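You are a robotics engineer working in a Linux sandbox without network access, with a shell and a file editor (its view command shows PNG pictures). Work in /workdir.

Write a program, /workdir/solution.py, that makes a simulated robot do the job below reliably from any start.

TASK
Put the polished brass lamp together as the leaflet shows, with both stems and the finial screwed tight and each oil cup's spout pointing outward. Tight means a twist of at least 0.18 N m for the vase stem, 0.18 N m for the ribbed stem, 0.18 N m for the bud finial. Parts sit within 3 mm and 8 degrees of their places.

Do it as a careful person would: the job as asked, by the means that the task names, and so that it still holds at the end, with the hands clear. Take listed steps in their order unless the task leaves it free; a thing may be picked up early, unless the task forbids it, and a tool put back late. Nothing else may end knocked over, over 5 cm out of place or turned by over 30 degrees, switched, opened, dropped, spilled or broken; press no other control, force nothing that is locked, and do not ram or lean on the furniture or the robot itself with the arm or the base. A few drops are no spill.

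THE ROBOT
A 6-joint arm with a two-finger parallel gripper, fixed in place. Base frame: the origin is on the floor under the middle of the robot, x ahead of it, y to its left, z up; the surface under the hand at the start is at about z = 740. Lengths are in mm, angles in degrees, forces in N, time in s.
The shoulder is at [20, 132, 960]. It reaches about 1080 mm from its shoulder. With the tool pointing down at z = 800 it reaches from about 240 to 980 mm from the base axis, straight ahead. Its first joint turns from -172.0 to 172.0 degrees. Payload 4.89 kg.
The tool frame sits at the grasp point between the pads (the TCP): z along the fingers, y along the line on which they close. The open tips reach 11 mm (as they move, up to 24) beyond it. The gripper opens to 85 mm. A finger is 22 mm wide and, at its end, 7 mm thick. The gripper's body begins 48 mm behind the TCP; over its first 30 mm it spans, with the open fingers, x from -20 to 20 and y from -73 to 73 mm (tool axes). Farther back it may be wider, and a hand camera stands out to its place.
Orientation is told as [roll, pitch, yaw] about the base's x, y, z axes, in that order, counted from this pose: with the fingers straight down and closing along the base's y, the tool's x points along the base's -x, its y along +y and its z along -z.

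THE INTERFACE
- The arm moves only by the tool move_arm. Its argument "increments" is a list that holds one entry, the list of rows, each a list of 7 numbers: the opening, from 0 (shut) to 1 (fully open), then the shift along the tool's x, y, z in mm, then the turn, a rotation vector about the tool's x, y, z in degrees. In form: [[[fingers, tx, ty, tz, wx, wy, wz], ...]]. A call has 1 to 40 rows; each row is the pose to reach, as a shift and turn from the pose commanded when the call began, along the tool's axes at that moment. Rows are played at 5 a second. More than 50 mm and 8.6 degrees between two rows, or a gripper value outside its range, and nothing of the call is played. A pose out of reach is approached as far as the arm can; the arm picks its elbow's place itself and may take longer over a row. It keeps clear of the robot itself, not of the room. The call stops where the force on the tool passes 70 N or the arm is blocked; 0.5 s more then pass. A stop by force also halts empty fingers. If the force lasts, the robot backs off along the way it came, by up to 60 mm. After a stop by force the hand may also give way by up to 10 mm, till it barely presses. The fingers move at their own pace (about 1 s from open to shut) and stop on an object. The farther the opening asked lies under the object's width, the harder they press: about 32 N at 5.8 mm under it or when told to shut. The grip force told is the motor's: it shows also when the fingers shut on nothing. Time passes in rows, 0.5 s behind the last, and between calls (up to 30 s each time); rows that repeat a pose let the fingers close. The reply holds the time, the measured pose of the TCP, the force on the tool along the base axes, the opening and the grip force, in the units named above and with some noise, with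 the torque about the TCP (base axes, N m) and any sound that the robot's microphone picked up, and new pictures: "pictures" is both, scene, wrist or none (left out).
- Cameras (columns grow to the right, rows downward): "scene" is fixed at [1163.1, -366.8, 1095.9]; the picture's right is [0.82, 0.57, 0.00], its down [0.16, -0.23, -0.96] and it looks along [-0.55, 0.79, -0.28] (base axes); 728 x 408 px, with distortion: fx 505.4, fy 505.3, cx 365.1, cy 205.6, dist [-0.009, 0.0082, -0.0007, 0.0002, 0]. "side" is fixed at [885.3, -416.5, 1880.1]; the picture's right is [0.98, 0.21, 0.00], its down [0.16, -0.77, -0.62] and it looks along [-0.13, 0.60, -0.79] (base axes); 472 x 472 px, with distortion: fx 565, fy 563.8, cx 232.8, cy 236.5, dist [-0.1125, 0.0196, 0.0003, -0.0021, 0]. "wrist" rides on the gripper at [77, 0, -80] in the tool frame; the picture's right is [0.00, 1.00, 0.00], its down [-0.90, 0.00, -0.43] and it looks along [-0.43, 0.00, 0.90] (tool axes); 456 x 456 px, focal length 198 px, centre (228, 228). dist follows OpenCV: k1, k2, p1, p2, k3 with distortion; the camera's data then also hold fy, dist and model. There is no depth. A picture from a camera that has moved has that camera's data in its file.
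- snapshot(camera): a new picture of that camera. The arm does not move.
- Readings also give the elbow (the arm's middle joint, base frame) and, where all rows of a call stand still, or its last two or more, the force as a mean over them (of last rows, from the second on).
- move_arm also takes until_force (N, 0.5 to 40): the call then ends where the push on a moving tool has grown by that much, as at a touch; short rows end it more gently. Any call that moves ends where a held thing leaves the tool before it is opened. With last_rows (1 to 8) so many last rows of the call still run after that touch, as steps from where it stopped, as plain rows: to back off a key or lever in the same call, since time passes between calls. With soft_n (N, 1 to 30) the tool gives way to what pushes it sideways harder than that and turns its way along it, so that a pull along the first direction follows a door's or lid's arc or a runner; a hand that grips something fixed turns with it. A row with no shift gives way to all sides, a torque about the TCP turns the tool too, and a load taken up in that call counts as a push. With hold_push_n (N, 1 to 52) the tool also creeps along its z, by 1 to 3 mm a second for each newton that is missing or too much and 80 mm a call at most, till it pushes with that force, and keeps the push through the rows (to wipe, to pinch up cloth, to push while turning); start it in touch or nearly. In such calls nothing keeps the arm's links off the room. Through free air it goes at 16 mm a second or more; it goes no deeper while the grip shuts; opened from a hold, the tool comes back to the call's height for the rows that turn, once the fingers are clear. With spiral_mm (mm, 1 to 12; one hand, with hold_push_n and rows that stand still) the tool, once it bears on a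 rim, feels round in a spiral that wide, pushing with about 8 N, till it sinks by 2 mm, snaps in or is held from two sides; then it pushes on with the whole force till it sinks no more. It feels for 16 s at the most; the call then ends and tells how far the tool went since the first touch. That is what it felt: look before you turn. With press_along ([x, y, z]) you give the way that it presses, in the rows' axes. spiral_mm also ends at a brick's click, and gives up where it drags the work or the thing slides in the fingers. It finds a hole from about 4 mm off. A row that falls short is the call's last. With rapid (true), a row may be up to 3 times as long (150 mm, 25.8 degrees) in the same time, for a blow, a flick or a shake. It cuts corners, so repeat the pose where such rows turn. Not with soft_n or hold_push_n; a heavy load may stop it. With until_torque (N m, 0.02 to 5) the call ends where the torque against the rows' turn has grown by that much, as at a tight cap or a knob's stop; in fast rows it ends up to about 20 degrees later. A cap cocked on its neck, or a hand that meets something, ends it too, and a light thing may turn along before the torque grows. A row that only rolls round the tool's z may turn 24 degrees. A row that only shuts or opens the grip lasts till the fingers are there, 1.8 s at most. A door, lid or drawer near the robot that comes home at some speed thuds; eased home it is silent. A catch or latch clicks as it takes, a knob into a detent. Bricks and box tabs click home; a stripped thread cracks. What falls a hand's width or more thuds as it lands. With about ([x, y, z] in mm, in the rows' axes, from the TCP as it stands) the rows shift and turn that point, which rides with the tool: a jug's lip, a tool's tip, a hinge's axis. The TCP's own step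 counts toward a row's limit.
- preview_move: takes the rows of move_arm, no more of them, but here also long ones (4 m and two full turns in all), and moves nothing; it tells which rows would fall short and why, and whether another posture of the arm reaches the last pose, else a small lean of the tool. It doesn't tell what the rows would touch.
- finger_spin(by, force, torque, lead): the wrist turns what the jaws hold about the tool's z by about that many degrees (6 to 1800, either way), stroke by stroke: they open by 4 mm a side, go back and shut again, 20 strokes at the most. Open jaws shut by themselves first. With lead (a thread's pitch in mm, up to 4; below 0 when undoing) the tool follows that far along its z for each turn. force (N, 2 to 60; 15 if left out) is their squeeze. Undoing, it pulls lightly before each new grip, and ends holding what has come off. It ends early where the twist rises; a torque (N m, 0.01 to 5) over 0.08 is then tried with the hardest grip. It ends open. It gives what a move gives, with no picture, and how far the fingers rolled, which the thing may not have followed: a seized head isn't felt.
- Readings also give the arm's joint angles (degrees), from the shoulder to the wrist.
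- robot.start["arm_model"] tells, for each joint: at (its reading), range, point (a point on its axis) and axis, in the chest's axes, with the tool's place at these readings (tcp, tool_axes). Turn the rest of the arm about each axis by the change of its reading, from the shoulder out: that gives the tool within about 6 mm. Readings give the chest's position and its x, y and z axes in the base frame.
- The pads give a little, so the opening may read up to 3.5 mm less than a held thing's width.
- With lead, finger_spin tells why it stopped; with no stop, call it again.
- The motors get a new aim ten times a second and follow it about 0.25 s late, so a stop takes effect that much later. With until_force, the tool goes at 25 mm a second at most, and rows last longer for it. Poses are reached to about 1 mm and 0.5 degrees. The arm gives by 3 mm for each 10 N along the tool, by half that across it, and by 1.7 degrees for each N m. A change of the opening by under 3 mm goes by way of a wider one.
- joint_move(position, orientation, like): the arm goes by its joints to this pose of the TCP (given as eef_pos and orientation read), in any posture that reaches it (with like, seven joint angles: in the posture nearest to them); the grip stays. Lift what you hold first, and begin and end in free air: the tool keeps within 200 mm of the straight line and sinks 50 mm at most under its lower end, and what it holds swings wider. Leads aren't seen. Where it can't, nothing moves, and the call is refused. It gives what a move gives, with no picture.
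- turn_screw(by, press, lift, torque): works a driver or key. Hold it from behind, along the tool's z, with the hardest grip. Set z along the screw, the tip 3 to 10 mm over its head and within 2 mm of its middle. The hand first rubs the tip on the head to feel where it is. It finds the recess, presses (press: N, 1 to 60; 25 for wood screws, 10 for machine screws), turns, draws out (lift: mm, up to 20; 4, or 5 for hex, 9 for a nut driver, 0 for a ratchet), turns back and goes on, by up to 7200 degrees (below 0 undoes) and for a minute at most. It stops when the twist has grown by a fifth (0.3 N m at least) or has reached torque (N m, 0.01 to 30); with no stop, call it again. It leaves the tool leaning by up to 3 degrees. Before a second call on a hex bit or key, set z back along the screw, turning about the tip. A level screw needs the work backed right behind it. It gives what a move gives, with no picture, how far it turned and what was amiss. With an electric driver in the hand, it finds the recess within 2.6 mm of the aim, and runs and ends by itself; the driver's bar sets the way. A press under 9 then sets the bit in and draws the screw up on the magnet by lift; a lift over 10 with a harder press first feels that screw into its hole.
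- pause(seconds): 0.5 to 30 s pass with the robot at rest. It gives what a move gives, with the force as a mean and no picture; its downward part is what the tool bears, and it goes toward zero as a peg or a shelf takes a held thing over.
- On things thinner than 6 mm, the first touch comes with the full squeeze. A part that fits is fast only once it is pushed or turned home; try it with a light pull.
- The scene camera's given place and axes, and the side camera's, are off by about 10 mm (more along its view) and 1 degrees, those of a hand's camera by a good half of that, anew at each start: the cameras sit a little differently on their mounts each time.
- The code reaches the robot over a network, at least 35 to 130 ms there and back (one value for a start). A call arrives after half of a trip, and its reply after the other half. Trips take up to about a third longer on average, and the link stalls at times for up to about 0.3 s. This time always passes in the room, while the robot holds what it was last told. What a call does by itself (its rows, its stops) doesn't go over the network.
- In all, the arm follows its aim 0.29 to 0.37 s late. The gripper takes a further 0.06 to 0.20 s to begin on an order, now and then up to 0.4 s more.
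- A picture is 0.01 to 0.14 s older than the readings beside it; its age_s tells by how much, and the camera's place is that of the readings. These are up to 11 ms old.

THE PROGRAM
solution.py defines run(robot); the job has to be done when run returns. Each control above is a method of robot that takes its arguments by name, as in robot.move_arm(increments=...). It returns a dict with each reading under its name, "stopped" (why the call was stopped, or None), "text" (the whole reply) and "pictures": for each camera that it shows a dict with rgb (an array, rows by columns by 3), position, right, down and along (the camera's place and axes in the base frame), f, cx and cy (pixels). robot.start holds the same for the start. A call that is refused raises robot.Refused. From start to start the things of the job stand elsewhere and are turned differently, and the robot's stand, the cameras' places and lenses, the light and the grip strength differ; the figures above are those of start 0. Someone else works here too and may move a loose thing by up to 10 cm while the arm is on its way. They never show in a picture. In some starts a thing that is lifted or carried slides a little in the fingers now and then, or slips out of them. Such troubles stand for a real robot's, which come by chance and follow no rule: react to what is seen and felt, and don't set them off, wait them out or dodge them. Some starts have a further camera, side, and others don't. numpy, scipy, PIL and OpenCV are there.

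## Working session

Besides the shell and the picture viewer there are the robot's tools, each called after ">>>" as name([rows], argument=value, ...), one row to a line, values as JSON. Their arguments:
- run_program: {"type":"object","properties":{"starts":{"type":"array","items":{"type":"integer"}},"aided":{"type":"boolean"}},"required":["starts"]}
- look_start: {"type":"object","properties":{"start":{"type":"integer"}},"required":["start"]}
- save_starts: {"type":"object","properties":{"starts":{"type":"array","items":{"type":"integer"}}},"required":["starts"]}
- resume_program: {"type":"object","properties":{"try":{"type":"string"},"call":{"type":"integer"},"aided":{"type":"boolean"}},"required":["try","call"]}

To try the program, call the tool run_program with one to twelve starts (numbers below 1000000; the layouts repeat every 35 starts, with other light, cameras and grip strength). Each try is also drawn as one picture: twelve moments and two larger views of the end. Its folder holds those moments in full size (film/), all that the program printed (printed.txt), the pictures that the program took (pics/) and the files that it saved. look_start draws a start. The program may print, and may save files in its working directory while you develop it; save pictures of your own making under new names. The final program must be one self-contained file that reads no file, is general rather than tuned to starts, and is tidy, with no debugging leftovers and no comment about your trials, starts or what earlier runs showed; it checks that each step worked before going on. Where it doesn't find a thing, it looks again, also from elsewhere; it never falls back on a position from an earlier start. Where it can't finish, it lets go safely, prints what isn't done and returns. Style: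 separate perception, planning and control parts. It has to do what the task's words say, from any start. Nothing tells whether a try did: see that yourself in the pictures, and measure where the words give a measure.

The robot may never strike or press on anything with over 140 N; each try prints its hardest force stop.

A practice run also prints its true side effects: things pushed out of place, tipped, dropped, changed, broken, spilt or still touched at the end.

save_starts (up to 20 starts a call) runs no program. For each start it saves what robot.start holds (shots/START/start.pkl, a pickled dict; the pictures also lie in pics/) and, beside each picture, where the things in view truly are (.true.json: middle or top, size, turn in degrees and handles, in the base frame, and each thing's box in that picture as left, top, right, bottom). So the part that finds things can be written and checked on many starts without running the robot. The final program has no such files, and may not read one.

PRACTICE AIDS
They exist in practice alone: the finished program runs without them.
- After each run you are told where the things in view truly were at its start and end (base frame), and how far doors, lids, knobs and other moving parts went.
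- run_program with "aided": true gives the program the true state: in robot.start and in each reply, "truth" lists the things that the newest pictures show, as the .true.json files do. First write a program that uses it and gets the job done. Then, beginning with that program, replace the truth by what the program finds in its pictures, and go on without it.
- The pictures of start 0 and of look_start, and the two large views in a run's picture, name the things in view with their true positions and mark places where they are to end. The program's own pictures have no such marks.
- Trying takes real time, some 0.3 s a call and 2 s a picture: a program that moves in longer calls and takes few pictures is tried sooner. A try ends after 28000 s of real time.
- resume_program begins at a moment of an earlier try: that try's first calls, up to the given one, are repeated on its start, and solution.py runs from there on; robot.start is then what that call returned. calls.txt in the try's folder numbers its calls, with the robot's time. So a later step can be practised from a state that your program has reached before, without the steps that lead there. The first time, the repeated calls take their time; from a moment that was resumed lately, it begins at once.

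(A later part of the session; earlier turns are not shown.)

```bash
cd /workdir; cut -c1-220 runs/015_start2/printed.txt | tail -n +16
```

```text
     bud finial [774.28 116.08 740.  ] err [-1.72  0.08  0.  ] yaw 0.0 tilt 0
[97.2] located lamp foot [750.46 535.34 740.  ] support 1.00/600 err [-1.54  0.34  0.  ] yaw 0.0 tilt 0
[102.1] located oil cup [961.65 353.67 740.  ] support 0.98/184 err [-0.24 -0.16  0.  ] yaw 0.4 tilt 0
[111.1]   grip w 43.6 tilt 20 gap 28.7 roll -166 hover support 0.99/158 [-0.48 -0.06  0.  ]
      [121.7] move_arm [894.5, 80.6, 779.0] w 43.6 F [-0.8, 0.2, 0.6] stopped in row 16: the force on the tool changed by as much as was asked
[124.8]   set down [899.36  79.34 740.  ] err [-0.19  0.45  0.  ] yaw 0.3 tilt 0
[131.6] located oil cup [1011.75  272.46  740.  ] support 0.99/180 err [-0.71  0.69  0.  ] yaw -0.0 tilt 0
[148.6]   grip w 43.6 tilt 20 gap 43.6 roll 151 hover support 0.95/156 [-0.08 -0.16  0.  ]
      [159.2] move_arm [895.7, -40.9, 778.3] w 43.6 F [0.1, 0.6, 1.1] stopped in row 15: the force on the tool changed by as much as was asked
[162.2]   set down [900.08 -39.4  740.  ] err [-1.15  0.15  0.  ] yaw -0.6 tilt 0
[170.5] located vase stem [532.66 803.78 740.  ] support 1.00/111 err [-1.34 -0.22  0.  ] yaw 0.0 tilt 0
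[191.5]   grip w 35.6 tilt 34 gap 22.7 roll -126 hover support 0.99/122 [-0.04 -0.35  0.  ]
      [201.1] move_arm [432.5, 739.5, 768.8] w 35.6 F [-0.1, -0.4, -2.9] stopped in row 15: the force on the tool changed by as much as was asked
[205.1]   set down [440.35 739.87 740.  ] err [-1.65 -0.13  0.  ] yaw 0.0 tilt 0
[211.7] located small bead [674.46 419.06 740.  ] support 0.75/368 err [-0.54  0.06  0.  ] yaw 0.0 tilt 0
[229.1]   grip w 31.5 tilt 0 gap 17.1 roll 168 hover support 0.91/205 [-0.08 -0.35  0.  ]
      [237.1] move_arm [559.2, 400.0, 765.5] w 31.5 F [-0.1, 1.0, 0.0] stopped in row 15: the force on the tool changed by as much as was asked
[240.3]   set down [559.48 400.35 740.  ] err [-0.52 -0.65  0.  ] yaw 0.0 tilt 0
[245.3] located lamp foot [750.23 535.51 740.  ] support 1.00/596 err [-1.77  0.51  0.  ] yaw 0.0 tilt 0
[263.5]   grip w 7.6 tilt 0 gap 0.0 roll -99 hover support 1.00/474 [0.31 0.09 0.  ]
[276.1] located lamp foot [716.55 508.97 740.  ] support 1.00/594 err [-0.45  0.97  0.  ] yaw 0.0 tilt 0
[279.8] located drip plate [423.68 460.7  740.  ] support 1.00/306 err [-0.32  0.7   0.  ] yaw 0.0 tilt 0
[291.4]   grip w 30.0 tilt 0 gap 35.5 roll -1 hover support 1.00/312 [-0.47  0.12  0.  ]
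[305.2]   inserted [ 0.39 -0.24 -0.4 ] err [-0.06 -0.27 -0.4 ] yaw 0.0 tilt 0
[314.4]   lamp support 0.96/76 [718.47 509.17 740.  ] err [1.47 1.17 0.  ] yaw 0.0 tilt 0
[319.1] located large bead [317.82 708.77 740.  ] support 0.95/489 err [-0.18 -0.23  0.  ] yaw 0.0 tilt 0
[332.2]   grip w 43.4 tilt 0 gap 31.4 roll -0 hover support 0.74/277 [-0.33  0.84  0.  ]
[350.9]   inserted [-0.81 -0.13  0.11] err [-0.33  0.03  0.11] yaw 0.0 tilt 1
[358.9]   lamp support 0.92/85 [718.23 509.54 740.  ] err [1.23 1.54 0.  ] yaw 0.0 tilt 0
[363.6] located vase stem [440.78 740.29 740.  ] support 1.00/111 err [-1.22  0.29  0.  ] yaw 0.0 tilt 0
[377.1]   grip w 35.1 tilt 0 gap 30.2 roll 4 hover support 0.99/196 [-0.05 -0.07  0.  ]
      [390.6] held w 35.1 z 78.7 err [-1.73 -0.4   0.71] yaw 0.0 tilt 3
      [396.1] move_arm [718.5, 508.7, 847.9] w 35.0 F [-0.5, 1.1, -1.3] the tool went since the first touch: [-1.1, -0.5, -5.0] | stopped in row 8: it sank and bears again, or is held from two sides
[396.1]   inserted [ 0.01 -1.13  4.51] err [ 0.24  0.41 -0.49] yaw 0.0 tilt 0
      [464.5] finger_spin [717.7, 507.9, 845.7] w 53.0 F [0.4, -0.9, 0.1] fingers rolled: 1040.0 | strokes: 7
      [522.8] finger_spin [717.5, 508.7, 844.6] w 52.8 F [0.6, 1.2, -0.4] fingers rolled: 407.0 | strokes: 6 | stopped: the twist at the wrist rose to the torque asked for
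TIGHT vase stem 1447.0 0.021250000000000005 21.9
[541.5]   lamp support 0.94/88 [717.97 509.19 740.  ] err [0.97 1.19 0.  ] yaw 0.0 tilt 0
[547.7] located five-armed ring [542.82 633.71 740.  ] support 0.94/533 err [-0.65  0.34  0.  ] yaw 0.1 tilt 0
[559.2]   grip w 27.1 tilt 0 gap 36.9 roll 3 hover support 0.69/538 [0.54 0.25 0.  ]
      [579.4] move_arm [716.3, 508.8, 891.9] w 26.4 F [0.1, -1.5, -2.2] the tool went since the first touch: [-2.1, -0.7, -32.0] | stopped in row 17: it sank and bears again, or is held from two sides
[579.4]   inserted [-0.98  0.07 -0.09] err [-0.46 -0.02 -0.09] yaw 5.6 tilt 0
[588.4]   lamp support 0.95/82 [717.81 508.85 740.  ] err [0.81 0.85 0.  ] yaw 0.0 tilt 0
[593.9] located ribbed stem [411.19 829.05 740.  ] support 1.00/102 err [-0.81  0.05  0.  ] yaw 0.0 tilt 0
[608.3]   grip w 28.0 tilt 0 gap 49.5 roll -2 hover support 0.87/179 [0.23 0.62 0.  ]
[624.4]   inserted [-0.9 -0.7  5.1] err [-0.09  0.15  0.1 ] yaw 0.0 tilt 0
      [689.2] finger_spin [717.0, 508.0, 928.6] w 42.8 F [-0.2, 0.1, 0.3] fingers rolled: 1050.0 | strokes: 7
      [738.3] finger_spin [717.0, 508.7, 927.1] w 42.8 F [-0.7, 0.0, 1.0] fingers rolled: 422.0 | strokes: 5 | stopped: it turns too hard, or the strokes slip, at about 0.46 N m
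TIGHT ribbed stem 1472.0 0.10124999999999999 21.8
[757.5]   lamp support 0.95/81 [717.84 509.01 740.  ] err [0.84 1.01 0.  ] yaw 0.0 tilt 0
[760.7]   ring support 0.93/146 [ -2.13   0.61 119.  ] err [-1.84  0.34  0.  ] yaw 0.6 tilt 0
[765.2] located oil cup [793.93 256.85 740.  ] support 1.00/179 err [-1.57 -0.07  0.  ] yaw 0.3 tilt 0
[776.2]   grip w 43.5 tilt 0 gap 43.5 roll 10 hover support 0.98/165 [0.99 0.29 0.  ]
[798.1]   inserted [-0.31 -0.2  -0.2 ] err [-1.67 -0.68 -0.2 ] yaw -0.4 tilt 0
CUP 1.0 90 [-0.    0.69  0.  ] 0.6095234656752382
[812.2] located oil cup [889.64 210.34 740.  ] support 1.00/176 err [-0.79  0.12  0.  ] yaw -0.1 tilt 0
[824.3]   grip w 43.4 tilt 0 gap 43.5 roll 15 hover support 0.99/162 [ 0.67 -0.24  0.  ]
[844.0]   inserted [ 0.53 -0.12  0.2 ] err [-0.58  0.07  0.2 ] yaw 0.4 tilt 1
CUP 1.0 86 [-0.17 -0.09  0.  ] -0.07673490445588982
[856.9] located oil cup [661.17 342.22 740.  ] support 1.00/178 err [-0.82 -0.17  0.  ] yaw 0.9 tilt 0
[872.2]   grip w 43.4 tilt 0 gap 43.5 roll -85 hover support 0.96/166 [-0.35  0.77  0.  ]
[883.4]   inserted [ 0.47 -0.43 -0.2 ] err [-0.23 -0.09 -0.2 ] yaw 0.6 tilt 0
CUP 0.978021978021978 91 [-0.25 -0.1   0.  ] -0.26598618345951763
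[898.4] located oil cup [900.1  -38.99 740.  ] support 0.99/173 err [-1.13  0.56  0.  ] yaw 0.1 tilt 0
[915.4]   grip w 43.5 tilt 0 gap 43.5 roll 116 hover support 0.96/165 [-0.43 -0.85  0.  ]
Looking again: no free way for the hand
      [936.2] move_arm [740.8, 300.5, 776.7] w 43.5 F [0.1, 0.5, -0.6] stopped in row 15: the force on the tool changed by as much as was asked
[939.3]   set down [740.69 300.34 740.  ] err [0.14 0.11 0.  ] yaw -0.2 tilt 0
[976.0] survey done, 65 pictures, leaflet [842.91 618.71 740.  ] 46
     oil cup [899.36  79.34 740.  ] err [-0.19  0.45  0.  ] yaw 0.3 tilt 0
     small bead [559.48 400.35 740.  ] err [-0.52 -0.65  0.  ] yaw 0.0 tilt 0
     oil cup [740.69 300.34 740.  ] err [0.14 0.11 0.  ] yaw -0.2 tilt 0
[981.5] located oil cup [899.14  79.31 740.  ] support 1.00/177 err [-0.41  0.42  0.  ] yaw 0.5 tilt 0
[991.1]   grip w 43.7 tilt 0 gap 43.5 roll -144 hover support 1.00/165 [-0.6   0.08  0.  ]
[1010.0]   inserted [ 0.16 -0.47 -0.4 ] err [-0.56 -0.26 -0.4 ] yaw 0.4 tilt 1
CUP 1.0 73 [ 0.12 -0.52  0.  ] -0.15574898690670125
[1027.3] located oil cup [740.06 300.57 740.  ] support 1.00/178 err [-0.49  0.35  0.  ] yaw -0.2 tilt 0
[1037.0]   grip w 43.5 tilt 0 gap 41.8 roll 137 hover support 0.81/167 [-0.15 -0.42  0.  ]
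Looking again: no free way for the hand
      [1053.9] move_arm [740.1, 299.6, 776.5] w 43.5 F [0.6, -0.4, -0.4] stopped in row 16: the force on the tool changed by as much as was asked
[1057.0]   set down [740.15 299.55 740.  ] err [-0.4  -0.67  0.  ] yaw -0.1 tilt 0
[1087.9] survey done, 77 pictures, leaflet [842.91 618.71 740.  ] 46
     oil cup [740.15 299.55 740.  ] err [-0.4  -0.67  0.  ] yaw -0.1 tilt 0
[1093.3] located oil cup [739.44 300.12 740.  ] support 1.00/179 err [-1.11 -0.11  0.  ] yaw -0.1 tilt 0
[1105.0]   grip w 43.5 tilt 0 gap 41.6 roll 137 hover support 0.77/166 [-0.17 -0.37  0.  ]
Looking again: no free way for the hand
      [1121.8] move_arm [739.9, 299.9, 776.2] w 43.5 F [-0.2, -0.1, 0.6] stopped in row 15: the force on the tool changed by as much as was asked
[1124.7]   set down [739.9  299.79 740.  ] err [-0.58 -0.48  0.  ] yaw 0.5 tilt 0
[1158.4] survey done, 86 pictures, leaflet [842.91 618.71 740.  ] 46
     oil cup [739.9  299.79 740.  ] err [-0.58 -0.48  0.  ] yaw 0.5 tilt 0
[1164.2] located oil cup [739.2  300.73 740.  ] support 0.98/175 err [-1.28  0.46  0.  ] yaw 0.4 tilt 0
[1182.3]   grip w 43.4 tilt 0 gap 41.8 roll 137 hover support 0.83/164 [-0.17 -0.9   0.  ]
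Looking again: no free way for the hand
      [1198.9] move_arm [740.5, 300.1, 776.4] w 43.4 F [0.0, 0.2, 0.4] stopped in row 15: the force on the tool changed by as much as was asked
[1202.1]   set down [740.37 300.02 740.  ] err [-0.11 -0.25  0.  ] yaw 0.6 tilt 0
[1233.5] survey done, 95 pictures, leaflet [842.91 618.71 740.  ] 46
     oil cup [740.37 300.02 740.  ] err [-0.11 -0.25  0.  ] yaw 0.6 tilt 0
[1238.7] located oil cup [739.52 300.38 740.  ] support 1.00/185 err [-0.96  0.11  0.  ] yaw 0.6 tilt 0
[1249.2]   grip w 43.4 tilt 0 gap 41.9 roll 137 hover support 0.83/164 [-0.21 -0.96  0.  ]
Looking again: no free way for the hand
      [1267.1] move_arm [739.5, 300.3, 776.2] w 43.4 F [0.6, 0.1, 0.2] stopped in row 15: the force on the tool changed by as much as was asked
[1270.2]   set down [739.65 300.3  740.  ] err [0.17 0.03 0.  ] yaw 0.6 tilt 0
[1305.2] survey done, 104 pictures, leaflet [842.91 618.71 740.  ] 46
     oil cup [739.65 300.3  740.  ] err [0.17 0.03 0.  ] yaw 0.6 tilt 0
[1311.1] located oil cup [738.96 300.79 740.  ] support 0.99/175 err [-0.52  0.52  0.  ] yaw 0.4 tilt 0
[1329.6]   grip w 43.4 tilt 0 gap 41.6 roll 137 hover support 0.79/164 [-0.5  -0.59  0.  ]
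Looking again: no free way for the hand
      [1346.5] move_arm [740.7, 300.8, 776.4] w 43.4 F [-0.3, 0.2, 0.8] stopped in row 15: the force on the tool changed by as much as was asked
[1349.7]   set down [740.71 300.58 740.  ] err [0.22 0.31 0.  ] yaw 0.3 tilt 0
[1382.0] survey done, 113 pictures, leaflet [842.91 618.71 740.  ] 46
     oil cup [740.71 300.58 740.  ] err [0.22 0.31 0.  ] yaw 0.3 tilt 0
[1387.5] located oil cup [739.98 300.54 740.  ] support 1.00/178 err [-0.51  0.27  0.  ] yaw 0.5 tilt 0
[1401.7]   grip w 43.6 tilt 0 gap 42.3 roll 137 hover support 0.83/169 [-0.64 -0.57  0.  ]
[1424.0]   inserted [ 0.89 -0.41  0.1 ] err [ 0.4  -0.65  0.1 ] yaw 0.7 tilt 0
CUP 1.0 84 [-0.29 -0.33  0.  ] -0.04078677671469677
[1440.0] located lipped bowl [842.35 391.89 740.  ] support 0.83/306 err [-1.65 -0.11  0.  ] yaw -0.1 tilt 0
[1451.8]   grip w 21.6 tilt 0 gap 17.9 roll 8 hover support 1.00/245 [ 0.29 -0.13  0.  ]
      [1479.5] move_arm [717.0, 507.9, 959.1] w 21.6 F [-0.3, 0.4, 0.8] the tool went since the first touch: [-0.8, -1.5, -45.1] | stopped in row 22: it sank and bears again, or is held from two sides
[1479.5]   inserted [-0.56 -1.51 -0.4 ] err [-0.72 -0.51 -0.4 ] yaw 1.8 tilt 0
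[1491.5]   lamp support 0.90/79 [716.7  510.03 740.  ] err [-0.3   2.03  0.  ] yaw 0.0 tilt 0
[1494.3] located small bead [559.61 401.35 740.  ] support 0.92/377 err [-0.39  0.35  0.  ] yaw 0.0 tilt 0
[1506.4]   grip w 31.5 tilt 0 gap 30.4 roll 7 hover support 0.67/203 [0.82 0.22 0.  ]
[1524.3]   inserted [ 0.38 -0.97  0.1 ] err [0.07 0.06 0.1 ] yaw 0.0 tilt 0
[1533.5]   lamp support 0.94/84 [716.42 510.78 740.  ] err [-0.58  2.78  0.  ] yaw 0.0 tilt 0
[1536.9] located bud finial [774.76 115.65 740.  ] support 0.76/200 err [-1.24 -0.35  0.  ] yaw 0.0 tilt 0
[1551.5]   grip w 28.9 tilt 0 gap 33.4 roll -1 hover support 0.82/166 [-0.55  0.23  0.  ]
      [1575.0] move_arm [716.9, 508.0, 997.6] w 28.3 F [0.4, 0.7, 0.5] the tool went since the first touch: [0.7, -2.9, -2.5] | stopped in row 8: it sank and bears again, or is held from two sides
[1575.0]   inserted [ 0.6  -2.65  6.6 ] err [ 0.02  0.13 -0.4 ] yaw 0.0 tilt 0
      [1643.1] finger_spin [717.5, 508.5, 993.7] w 43.9 F [0.6, -0.4, -0.6] fingers rolled: 1050.0 | strokes: 7
      [1706.4] finger_spin [717.4, 508.4, 990.8] w 43.9 F [0.3, 0.5, -0.7] fingers rolled: 900.0 | strokes: 6
      [1744.5] finger_spin [717.9, 508.2, 989.4] w 43.2 F [-0.2, -0.5, -0.3] fingers rolled: 232.0 | strokes: 4 | stopped: it turns too hard, or the strokes slip, at about 0.34 N m
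TIGHT bud finial 2182.0 0.095 21.5
[1765.8]   lamp support 0.89/92 [716.67 509.83 740.  ] err [-0.33  1.83  0.  ] yaw 0.0 tilt 0
cpu 101 sim 1765.8 setbacks 6
```

```bash
cd /workdir; cut -c1-220 runs/015_start4/printed.txt | head -90; head -17 runs/015_start1/printed.txt;  head -17 runs/015_start2/printed.txt
```

```text
mount [ 2.24 -1.42  3.63  0.18  0.34  0.06] 1.0 [406.5  509.56 740.  ]
[94.6] survey done, 21 pictures, leaflet [883.   519.73 740.  ] 49
     drip plate [407.02 509.49 740.  ] err [1.02 0.49 0.  ] yaw 0.0 tilt 0
     lamp foot [655.58 385.58 740.  ] err [0.58 0.58 0.  ] yaw 0.0 tilt 0
     large bead [488.46 678.66 740.  ] err [0.46 0.66 0.  ] yaw 0.0 tilt 0
     lipped bowl [522.21 289.4  740.  ] err [ 3.21 -0.6   0.  ] yaw -0.3 tilt 0
     ribbed stem [634.38 887.   740.  ] err [1.38 1.   0.  ] yaw 0.0 tilt 0
     small bead [787.37 177.83 740.  ] err [ 0.37 -0.17  0.  ] yaw 0.0 tilt 0
     oil cup [772.15 304.49 740.  ] err [1.65 0.32 0.  ] yaw -1.3 tilt 0
     oil cup [703.94  95.55 740.  ] err [0.6  0.71 0.  ] yaw -1.1 tilt 0
     oil cup [895.12 256.2  740.  ] err [0.46 0.21 0.  ] yaw 4.3 tilt 0
     oil cup [748.27 487.32 740.  ] err [1.64 0.23 0.  ] yaw -6.4 tilt 0
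     vase stem [243.62 523.16 740.  ] err [-0.38  0.16  0.  ] yaw 0.0 tilt 0
     bud finial [850.02 431.62 740.  ] err [ 0.02 -0.38  0.  ] yaw 0.0 tilt 0
     five-armed ring [350.04 793.35 740.  ] err [0.2  0.97 0.  ] yaw 0.5 tilt 0
     oil cup [962.41 144.52 740.  ] err [1.65 0.19 0.  ] yaw 13.7 tilt 0
[102.3] located lamp foot [655.98 384.73 740.  ] support 1.00/582 err [ 0.98 -0.27  0.  ] yaw 0.0 tilt 0
[109.4] located ribbed stem [633.83 886.36 740.  ] support 1.00/187 err [0.83 0.36 0.  ] yaw 0.0 tilt 0
[139.0]   grip w 28.4 tilt 44 gap 44.8 roll 166 hover support 1.00/70 [ 0.19 -0.09  0.  ]
      [147.9] move_arm [578.0, 651.9, 786.7] w 28.4 F [0.9, 0.7, -2.5] stopped in row 15: the force on the tool changed by as much as was asked
[151.9]   set down [582.23 659.86 740.  ] err [ 0.23 -0.14  0.  ] yaw 0.0 tilt 0
[159.0] located oil cup [747.1  486.76 740.  ] support 1.00/175 err [ 0.46 -0.33  0.  ] yaw -0.1 tilt 0
[183.7]   grip w 42.0 tilt 0 gap 33.2 roll -154 hover support 0.89/169 [-0.67  0.29  0.  ]
[195.1]   set down [598.44 581.48 740.  ] err [0.59 0.72 0.  ] yaw 0.5 tilt 0
[201.1] located oil cup [771.79 304.78 740.  ] support 0.98/178 err [1.29 0.61 0.  ] yaw 0.8 tilt 0
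[221.3]   grip w 42.6 tilt 0 gap 33.4 roll 166 hover support 0.75/174 [-1.07 -0.61  0.  ]
      [229.7] move_arm [622.6, 181.8, 775.9] w 42.6 F [-0.4, 0.0, -0.3] stopped in row 15: the force on the tool changed by as much as was asked
[232.9]   set down [622.13 181.75 740.  ] err [0.86 0.26 0.  ] yaw 0.2 tilt 0
[238.3] located drip plate [406.17 509.64 740.  ] support 1.00/318 err [0.17 0.64 0.  ] yaw 0.0 tilt 0
[255.2]   grip w 29.6 tilt 0 gap 35.5 roll 3 hover support 1.00/321 [ 0.53 -0.19  0.  ]
[277.1]   inserted [-0.74 -0.29 -0.3 ] err [ 0.24  0.45 -0.3 ] yaw 0.0 tilt 0
[285.9]   lamp support 0.83/78 [656.35 386.31 740.  ] err [1.35 1.31 0.  ] yaw 0.0 tilt 0
[290.6] located large bead [489.16 677.97 740.  ] support 0.98/501 err [ 1.16 -0.03  0.  ] yaw 0.0 tilt 0
[306.4]   grip w 43.5 tilt 0 gap 27.4 roll -2 hover support 0.65/274 [0.32 0.77 0.  ]
[326.1]   inserted [-0.1  -0.2  -0.11] err [ 1.25  0.11 -0.11] yaw 0.0 tilt 0
[334.5]   lamp support 0.84/88 [656.07 386.09 740.  ] err [1.07 1.09 0.  ] yaw 0.0 tilt 0
[339.0] located vase stem [245.05 523.44 740.  ] support 1.00/108 err [1.05 0.44 0.  ] yaw 0.0 tilt 0
[352.5]   grip w 35.7 tilt 0 gap 40.1 roll -3 hover support 0.74/204 [-0.15  0.35  0.  ]
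[369.1]   inserted [-0.21 -0.52  5.4 ] err [0.86 0.57 0.4 ] yaw 0.0 tilt 0
      [437.9] finger_spin [654.2, 385.0, 845.3] w 53.6 F [0.6, -1.0, -1.0] fingers rolled: 1060.0 | strokes: 7
      [486.0] finger_spin [654.4, 385.3, 844.3] w 53.6 F [-0.1, 0.5, -0.7] fingers rolled: 383.0 | strokes: 5 | stopped: the twist at the wrist rose to the torque asked for
TIGHT vase stem 1443.0 0.22999999999999998 38.9
[504.7]   lamp support 1.00/78 [656.62 383.34 740.  ] err [ 1.62 -1.66  0.  ] yaw 0.0 tilt 0
[512.2] located five-armed ring [350.47 792.45 740.  ] support 0.71/603 err [0.63 0.07 0.  ] yaw 0.5 tilt 0
[525.5]   grip w 27.2 tilt 0 gap 36.9 roll 1 hover support 0.76/536 [0.28 0.75 0.  ]
      [548.4] move_arm [655.8, 385.1, 891.9] w 27.2 F [0.0, -0.3, -2.1] the tool went since the first touch: [-1.1, 1.6, -32.0] | stopped in row 17: it sank and bears again, or is held from two sides
[548.4]   inserted [-1.02  1.66 -0.1 ] err [ 0.74 -0.41 -0.1 ] yaw -1.0 tilt 0
[556.5]   lamp support 0.99/98 [657.37 385.05 740.  ] err [2.37 0.05 0.  ] yaw 0.0 tilt 0
[560.3] located ribbed stem [582.6  659.49 740.  ] support 1.00/100 err [ 0.6  -0.51  0.  ] yaw 0.0 tilt 0
[577.9]   grip w 28.1 tilt 0 gap 18.8 roll 2 hover support 0.93/180 [-0.12  0.46  0.  ]
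      [601.5] move_arm [655.3, 385.3, 930.5] w 27.5 F [-1.2, -0.9, -0.3] the tool went since the first touch: [-2.1, -0.2, -4.9] | stopped in row 8: it sank and bears again, or is held from two sides
[601.5]   inserted [-2.41  0.37  4.8 ] err [-0.05  0.42 -0.2 ] yaw 0.0 tilt 0
      [668.4] finger_spin [654.6, 385.1, 928.9] w 41.8 F [0.9, -0.1, 0.3] fingers rolled: 1050.0 | strokes: 7
      [715.6] finger_spin [654.3, 384.7, 928.7] w 41.8 F [0.0, 0.4, 0.5] fingers rolled: 408.0 | strokes: 5 | stopped: the twist at the wrist rose to the torque asked for
TIGHT ribbed stem 1458.0 0.21749999999999997 38.7
[734.5]   lamp support 0.91/95 [655.95 386.99 740.  ] err [1.95 1.99 0.  ] yaw 0.0 tilt 0
[740.5]   ring support 0.86/220 [ -0.09  -1.92 119.  ] err [0.89 0.23 0.  ] yaw 0.2 tilt 0
[744.5] located oil cup [703.89  95.37 740.  ] support 0.99/172 err [0.54 0.53 0.  ] yaw -0.5 tilt 0
[761.3]   grip w 43.4 tilt 0 gap 43.5 roll 12 hover support 0.91/173 [ 0.58 -0.55  0.  ]
[777.8]   inserted [0.17 0.29 0.  ] err [0.46 0.16 0.  ] yaw -0.9 tilt 0
CUP 1.0 88 [0.5 0.9 0. ] 1.3710049517956122
[791.3] located oil cup [599.19 581.62 740.  ] support 0.99/177 err [1.34 0.86 0.  ] yaw 0.1 tilt 0
[802.9]   grip w 43.5 tilt 0 gap 20.1 roll -120 hover support 0.91/172 [-0.83  0.15  0.  ]
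[819.1]   inserted [-0.32  0.39 -0.7 ] err [ 0.85 -0.43 -0.7 ] yaw 6.2 tilt 0
CUP 1.0 79 [0.01 0.81 0.  ] -6.470512967315074
Looking again: the oil cup is not under the hand
[864.8] survey done, 59 pictures, leaflet [883.   519.73 740.  ] 49
     oil cup [622.13 181.75 740.  ] err [0.86 0.26 0.  ] yaw 0.2 tilt 0
[871.6] located oil cup [961.18 144.56 740.  ] support 1.00/179 err [0.42 0.24 0.  ] yaw 0.1 tilt 0
[884.1]   grip w 43.4 tilt 0 gap 43.5 roll -105 hover support 0.96/170 [-0.09  0.11  0.  ]
[905.6]   inserted [ 0.15  0.23 -0.2 ] err [ 0.42  0.81 -0.2 ] yaw 0.1 tilt 0
CUP 0.9438202247191011 89 [0.57 0.74 0.  ] 0.03839646322273893
Looking again: the arm fell short of its aim
[951.6] survey done, 69 pictures, leaflet [883.   519.73 740.  ] 49
[957.5] located oil cup [895.04 255.59 740.  ] support 1.00/175 err [ 0.38 -0.4   0.  ] yaw 0.6 tilt 0
[968.6]   grip w 43.6 tilt 0 gap 43.5 roll 146 hover support 0.63/169 [-0.44 -0.12  0.  ]
      [972.8] move_arm [840.5, 334.9, 824.2] w 0.1 F [0.0, 1.5, 0.0] stopped in row 9: the held thing left the tool
      [972.8] held w 0.1 z 47.5 err [-73.66  97.12  64.5 ] yaw 35.4 tilt 61
Looking again: stopped in row 9: the held thing left the tool; the commanded pose is now the measured one
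[1016.3] survey done, 79 pictures, leaflet [883.   519.73 740.  ] 49
     oil cup [917.42 232.86 740.  ] err [ 1.83 -5.28 17.  ] yaw 30.4 tilt 60
Looking again: the oil cup is not where it was
[1058.8] survey done, 89 pictures, leaflet [883.   519.73 740.  ] 49
Looking again: the oil cup is not where it was
      [1097.5] move_arm [135.2, 391.6, 1111.0] w 85.1 F [-0.2, 0.7, 0.8] out of reach, approached as far as the arm can: row 10 (row 10: the arm would meet the robot's body
Looking again: the arm fell short of its aim
[1127.1] survey done, 106 pictures, leaflet [883.   519.73 740.  ] 49
     oil cup [917.25 232.71 740.  ] err [ 1.67 -5.43 17.  ] yaw 30.7 tilt 60
Looking again: the oil cup is not where it was
Not done: oil cup, oil cup, lipped bowl, small bead, bud finial
      [23.1] move_arm [142.5, 390.1, 1113.1] w 85.3 F [0.5, 0.0, -0.1] out of reach, approached as far as the arm can: row 10 (row 10: the arm would meet the robot's body
Looking again: the arm fell short of its aim
mount [ -4.36   1.86 -10.56   0.03   0.38   0.22] 1.0 [251.96 512.56 740.  ]
[119.4] survey done, 26 pictures, leaflet [710.2  697.76 740.  ] 47
     drip plate [252.38 512.23 740.  ] err [-0.62  0.23  0.  ] yaw 0.0 tilt 0
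     lamp foot [571.88 559.21 740.  ] err [-0.12  1.21  0.  ] yaw 0.0 tilt 0
     lipped bowl [488.03 282.   740.  ] err [0.03 1.   0.  ] yaw -0.5 tilt 0
     large bead [147.39 772.59 740.  ] err [-0.61  0.59  0.  ] yaw 0.0 tilt 0
     ribbed stem [375.14 889.11 740.  ] err [-0.86  1.11  0.  ] yaw 0.0 tilt 0
     oil cup [696.16 618.99 740.  ] err [-1.13 -0.6   0.  ] yaw 0.2 tilt 0
     five-armed ring [451.19 764.27 740.  ] err [-1.2   0.97  0.  ] yaw 0.6 tilt 0
     oil cup [743.66 228.52 740.  ] err [-1.65  0.03  0.  ] yaw 1.5 tilt 0
     vase stem [513.09 443.61 740.  ] err [-0.91  0.61  0.  ] yaw 0.0 tilt 0
     small bead [880.47 386.38 740.  ] err [-0.53  1.38  0.  ] yaw 0.0 tilt 0
     oil cup [719.59 389.44 740.  ] err [-0.81  0.51  0.  ] yaw -0.0 tilt 0
     oil cup [441.48 375.79 740.  ] err [-0.61  0.15  0.  ] yaw 1.0 tilt 0
     oil cup [730.5  508.64 740.  ] err [-1.54  1.67  0.  ] yaw 1.5 tilt 0
mount [-0.79  0.01  0.2  -0.46 -0.18 -0.17] 1.0 [423.37 460.45 740.  ]
[89.2] survey done, 19 pictures, leaflet [842.91 618.71 740.  ] 46
     drip plate [423.55 460.54 740.  ] err [-0.45  0.54  0.  ] yaw 0.0 tilt 0
     lamp foot [751.11 535.92 740.  ] err [-0.89  0.92  0.  ] yaw 0.0 tilt 0
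     lipped bowl [842.04 391.89 740.  ] err [-1.96 -0.11  0.  ] yaw -0.0 tilt 0
     large bead [317.31 708.48 740.  ] err [-0.69 -0.52  0.  ] yaw 0.0 tilt 0
     oil cup [1011.93  273.37  740.  ] err [-0.53  1.6   0.  ] yaw -0.0 tilt 0
     ribbed stem [410.55 829.59 740.  ] err [-1.45  0.59  0.  ] yaw 0.0 tilt 0
     oil cup [794.31 257.21 740.  ] err [-1.19  0.28  0.  ] yaw 0.1 tilt 0
     oil cup [960.75 355.15 740.  ] err [-1.14  1.32  0.  ] yaw -0.1 tilt 0
     oil cup [661.64 342.37 740.  ] err [-0.34 -0.02  0.  ] yaw -0.9 tilt 0
     oil cup [888.82 210.37 740.  ] err [-1.61  0.15  0.  ] yaw 0.8 tilt 0
     small bead [673.98 419.72 740.  ] err [-1.02  0.72  0.  ] yaw 0.0 tilt 0
     five-armed ring [542.47 634.92 740.  ] err [-1.    1.55  0.  ] yaw 0.2 tilt 0
     vase stem [531.78 804.84 740.  ] err [-2.22  0.84  0.  ] yaw 0.0 tilt 0
     bud finial [774.28 116.08 740.  ] err [-1.72  0.08  0.  ] yaw 0.0 tilt 0
[97.2] located lamp foot [750.46 535.34 740.  ] support 1.00/600 err [-1.54  0.34  0.  ] yaw 0.0 tilt 0
```

```bash
cd /workdir && ls && cat build.sh && wc -l src/*.py && cat src/00_head.py
```

```text
build.sh
dev
pics
runs
shots
solution.py
src
start0
tmp
tools
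#!/bin/bash
# build.sh [dev [extra file]]
cd /workdir
python - "$@" <<'PY'
import sys,glob
s='\n\n\n'.join(open(f).read().strip('\n') for f in sorted(glob.glob('src/*.py')))+'\n'
if len(sys.argv)>1:
    s+=open('dev/debug.py').read()
    for f in sys.argv[2:]: s+=open(f).read()
open('solution.py','w').write(s)
compile(s,'solution.py','exec')
PY
  247 src/00_head.py
  337 src/10_perception.py
  332 src/20_planning.py
  110 src/30_control.py
  381 src/40_job.py
 1407 total
"""Puts the brass lamp together as its leaflet shows.

Order of the leaflet: foot, drip plate, large bead, vase stem, five-armed ring, ribbed stem,
five oil cups, lipped bowl, small bead, bud finial.

The file has five parts: shapes, perception, planning, control, and the job itself.
Lengths are in mm, angles in degrees, forces in N and torques in N m.
"""
import itertools
from dataclasses import dataclass
from typing import NamedTuple

import cv2
import numpy as np
from scipy import ndimage
from scipy.spatial.transform import Rotation

TABLE = 740.0
UP = np.array([0.0, 0.0, 1.0])


class Setback(Exception):
    """A step did not work; the job looks again and repeats it."""


# ======================================================================================
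# Shapes
# ======================================================================================

def wrap(angle, period=360.0):
    return (angle + period / 2) % period - period / 2


def heading(angle):
    angle = np.radians(angle)
    return np.stack([np.cos(angle), np.sin(angle), np.zeros_like(angle)], -1)


def bearing(vector):
    return np.degrees(np.arctan2(vector[..., 1], vector[..., 0]))


def rotation(vector):
    return Rotation.from_rotvec(vector, degrees=True).as_matrix()


def unit(vector):
    return vector / np.linalg.norm(vector, axis=-1, keepdims=True)


def flat_distance(a, b):
    return np.linalg.norm(a[..., :2] - b[..., :2], axis=-1)


class Pose(NamedTuple):
    """A place p and axes R (columns) in the base frame; both may be stacks of many."""
    p: np.ndarray
    R: np.ndarray

    @staticmethod
    def upright(place, yaw=0.0, height=0.0):
        return Pose(np.array([place[0], place[1], TABLE + height]), rotation(UP * yaw))

    @property
    def yaw(self):
        return bearing(self.R[..., 0])

    @property
    def tilt(self):
        return np.degrees(np.arccos(np.clip(self.R[..., 2, 2], -1, 1)))

    def apply(self, points):
        return self.p[..., None, :] + points @ np.swapaxes(self.R, -1, -2)

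    def then(self, other):
        return Pose(self.p + (self.R @ other.p[..., None])[..., 0], self.R @ other.R)

    def inverse(self):
        return Pose(-self.p @ self.R, self.R.T)

    def raised(self, height):
        return Pose(self.p + UP * height, self.R)

    def at(self, index):
        return Pose(self.p[index], self.R[index])


def stacked(poses):
    return Pose(np.array([pose.p for pose in poses]), np.array([pose.R for pose in poses]))


def circle(radius, z, x=0.0):
    count = 96 if radius > 45 else 40 if radius > 5 else 20
    return heading(np.arange(count) * 360.0 / count) * radius + [x, 0.0, z]


def lathe(*profile, x=0.0):
    """The convex pieces of a turned body with this (radius, height) profile."""
    return [np.r_[circle(*low, x), circle(*high, x)] for low, high in zip(profile, profile[1:])]


def rod(bottom, top):
    return lathe((3.35, bottom), (3.35, top - 0.6), (2.8, top))


def spout(rim, height, half_angle, root, tip, tip_radius):
    """A lip drawn out of a bowl's rim along +x; root is (radius, height) of its lowest point."""
    edge = np.r_[heading(np.array([-half_angle, half_angle])) * rim,
                 heading(np.linspace(-55, 55, 9)) * tip_radius + [tip - tip_radius, 0, 0]]
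    return [np.r_[edge + UP * height, edge + UP * (height - 1), [[root[0], 0, root[1]]]]]


def five_times(pieces):
    return [piece @ rotation(UP * 72.0 * k).T for k in range(5) for piece in pieces]


def slab(*sections):
    """A convex piece through level rectangles, each given as (x0, x1, y0, y1, z)."""
    return [np.array([(x, y, z) for x0, x1, y0, y1, z in sections
                      for x in (x0, x1) for y in (y0, y1)], float)]


@dataclass(frozen=True, eq=False)
class Kind:
    """A kind of part. Its frame has the origin in the middle of its underside, z up."""
    name: str
    pieces: list        # convex point sets whose union is the part
    steps: tuple        # (radius, top) of upright cylinders that enclose it
    width: float        # its width between the pads
    tip: float          # the height of the fingertips in a grasp
    waist: float        # the height at which the pads bear on it
    seat: float = 0.0   # the height of its underside in the finished lamp
    entry: float = 0.0  # the height of the rod's or peg's top that it is lowered onto
    period: float = 0.0  # the turn after which it looks the same; 0 for a round part
    screwed: bool = False

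    @property
    def radius(self):
        return self.steps[0][0]

    @property
    def height(self):
        return self.steps[-1][1]


PEG_CIRCLE = 66.0
PITCH = 1.25
THREAD = 5.0

FOOT = Kind("lamp foot",
            lathe((72, 0), (72, 5.3), (65, 8), (63.6, 12), (50, 18), (30, 24), (22, 28), (24, 30),
                  (24, 32)) + rod(32, 79),
            ((72, 12), (62, 20), (44, 26), (24, 32), (4, 79)), width=7, tip=35, waist=45)
PLATE = Kind("drip plate", lathe((40, 0), (75.2, 9.2)) + lathe((15, 0), (15, 21), (14, 22)),
             ((76, 10), (15, 22)), width=29.5, tip=7, waist=15, seat=32, entry=79)
LARGE_BEAD = Kind("large bead",
                  lathe((11, 0), (18.5, 2.5), (21.7, 5.3), (22.1, 7.5), (21.7, 9.7), (18.5, 12.8),
                        (11, 15)),
                  ((22, 15),), width=43, tip=2, waist=7.5, seat=54, entry=79)
VASE = Kind("vase stem",
            lathe((11.5, 0), (17.5, 6), (18, 12), (17.3, 17), (9.7, 36), (9.9, 42.3), (15.7, 46),
                  (16, 50)) + rod(50, 82),
            ((18, 50), (4, 82)), width=36, tip=11.2, waist=12, seat=69, entry=79, screwed=True)
RING = Kind("five-armed ring",
            lathe((13.5, 0), (13.5, 22)) + five_times(
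                slab((8, 9, -5.2, 5.2, 0), (8, 9, -5.2, 5.2, 6), (60, 61, -2.6, 2.6, 0),
                     (60, 61, -2.6, 2.6, 6))
                + lathe((11.2, 0), (11.2, 6), x=PEG_CIRCLE)
                + lathe((3.4, 6), (3.4, 15), x=PEG_CIRCLE)),
            ((78, 15), (14, 22)), width=27, tip=8.5, waist=15, seat=119, entry=151, period=72)
RIBBED = Kind("ribbed stem",
              lathe((11, 0), (15, 5), (12, 9), (15, 15), (12, 19), (15, 25), (12, 30), (15, 35),
                    (12, 40), (15.2, 45)) + rod(45, 90),
              ((15, 45), (4, 90)), width=29, tip=21, waist=33, seat=141, entry=151, screwed=True)
CUP = Kind("oil cup",
           lathe((10, 0), (11, 3), (8.4, 7), (8.3, 11), (15.3, 14), (19.5, 18), (22, 25), (22.3, 28))
           + spout(22.3, 28, 38.5, (14, 14), 31.3, 7.2),
           ((31, 28),), width=44, tip=14, waist=25, seat=125, entry=134, period=360)
BOWL = Kind("lipped bowl",
            lathe((22, 0), (32, 5), (40, 12), (40, 13.3)) + lathe((11, 0), (11, 24))
            + five_times(spout(40, 13.3, 11, (30, 6), 44.8, 2.7)),
            ((45, 14), (11, 24)), width=22, tip=9, waist=17, seat=186, entry=231, period=72)
SMALL_BEAD = Kind("small bead",
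                  lathe((8.5, 0), (13.3, 1.8), (15.6, 4.3), (15.9, 6), (15.6, 7.7), (13.3, 10.2),
                        (8.5, 12)),
                  ((16, 12),), width=31, tip=1.8, waist=6, seat=210, entry=231)
FINIAL = Kind("bud finial",
              lathe((9, 0), (9, 3), (12.8, 9.5), (14.5, 16), (13.5, 21), (8.8, 29), (3.5, 37),
                    (1.2, 43.5)),
              ((15, 28), (9, 44)), width=28, tip=5, waist=16, seat=222, entry=231, screwed=True)

ORDER = (FOOT, PLATE, LARGE_BEAD, VASE, RING, RIBBED, *[CUP] * 5, BOWL, SMALL_BEAD, FINIAL)


@dataclass(eq=False)
class Part:
    kind: Kind
    pose: Pose

    def pieces(self):
        return [self.pose.apply(piece) for piece in self.kind.pieces]

    def middle(self):
        return self.pose.p + self.pose.R[:, 2] * self.kind.waist

    def columns(self):
        """Upright cylinders (x, y, radius, top) that enclose the part and all under it."""
        x, y, z = self.pose.p
        return [(x, y, radius, z + top) for radius, top in self.kind.steps]


class Leaflet(NamedTuple):
    """The leaning board: the middle of its lower edge, with x toward its back."""
    pose: Pose
    HALF_WIDTH, HEIGHT, LEAN = 218.0, 268.0, 30.0

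    def corners(self, margin):
        side, back = self.HALF_WIDTH + margin, self.HEIGHT * np.tan(np.radians(self.LEAN))
        return self.pose.apply(np.array([(x, y, z) for y in (-side, side) for x, z in (
            (-margin / 2, 0), (back + 60, 0), (back, self.HEIGHT + margin))]))

    def distance(self, points):
        back, side, up = np.moveaxis((points - self.pose.p) @ self.pose.R, -1, 0)
        lean = np.radians(self.LEAN)
        return np.maximum.reduce([up * np.sin(lean) - back * np.cos(lean),
                                  np.abs(side) - self.HALF_WIDTH, up - self.HEIGHT])


OPEN = 85.0
LENS = np.array([77.0, 0.0, -80.0])


def tip_reach(opening):
    """How far the fingertips stand out beyond the TCP; they swing on links 57 mm long."""
    return np.sqrt(57.15 ** 2 - (opening / 2 - 4.93) ** 2) - 32.45


def hand_pieces(opening):
    """The convex pieces of the gripper that its camera sees, in the tool frame."""
    gap, tip = opening / 2, tip_reach(opening)
    knuckle = (-14, 14, gap - 1, gap + 26, tip - 38)
    finger = (slab((-11.5, 11.5, gap, gap + 9, tip), knuckle)
              + slab(knuckle, (-20, 20, 5, 76, -48)))
    return (finger + [piece * [1, -1, 1] for piece in finger]
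            + slab((-20, 20, -76, 76, -48), (-20, 30, -76, 76, -78)))
```

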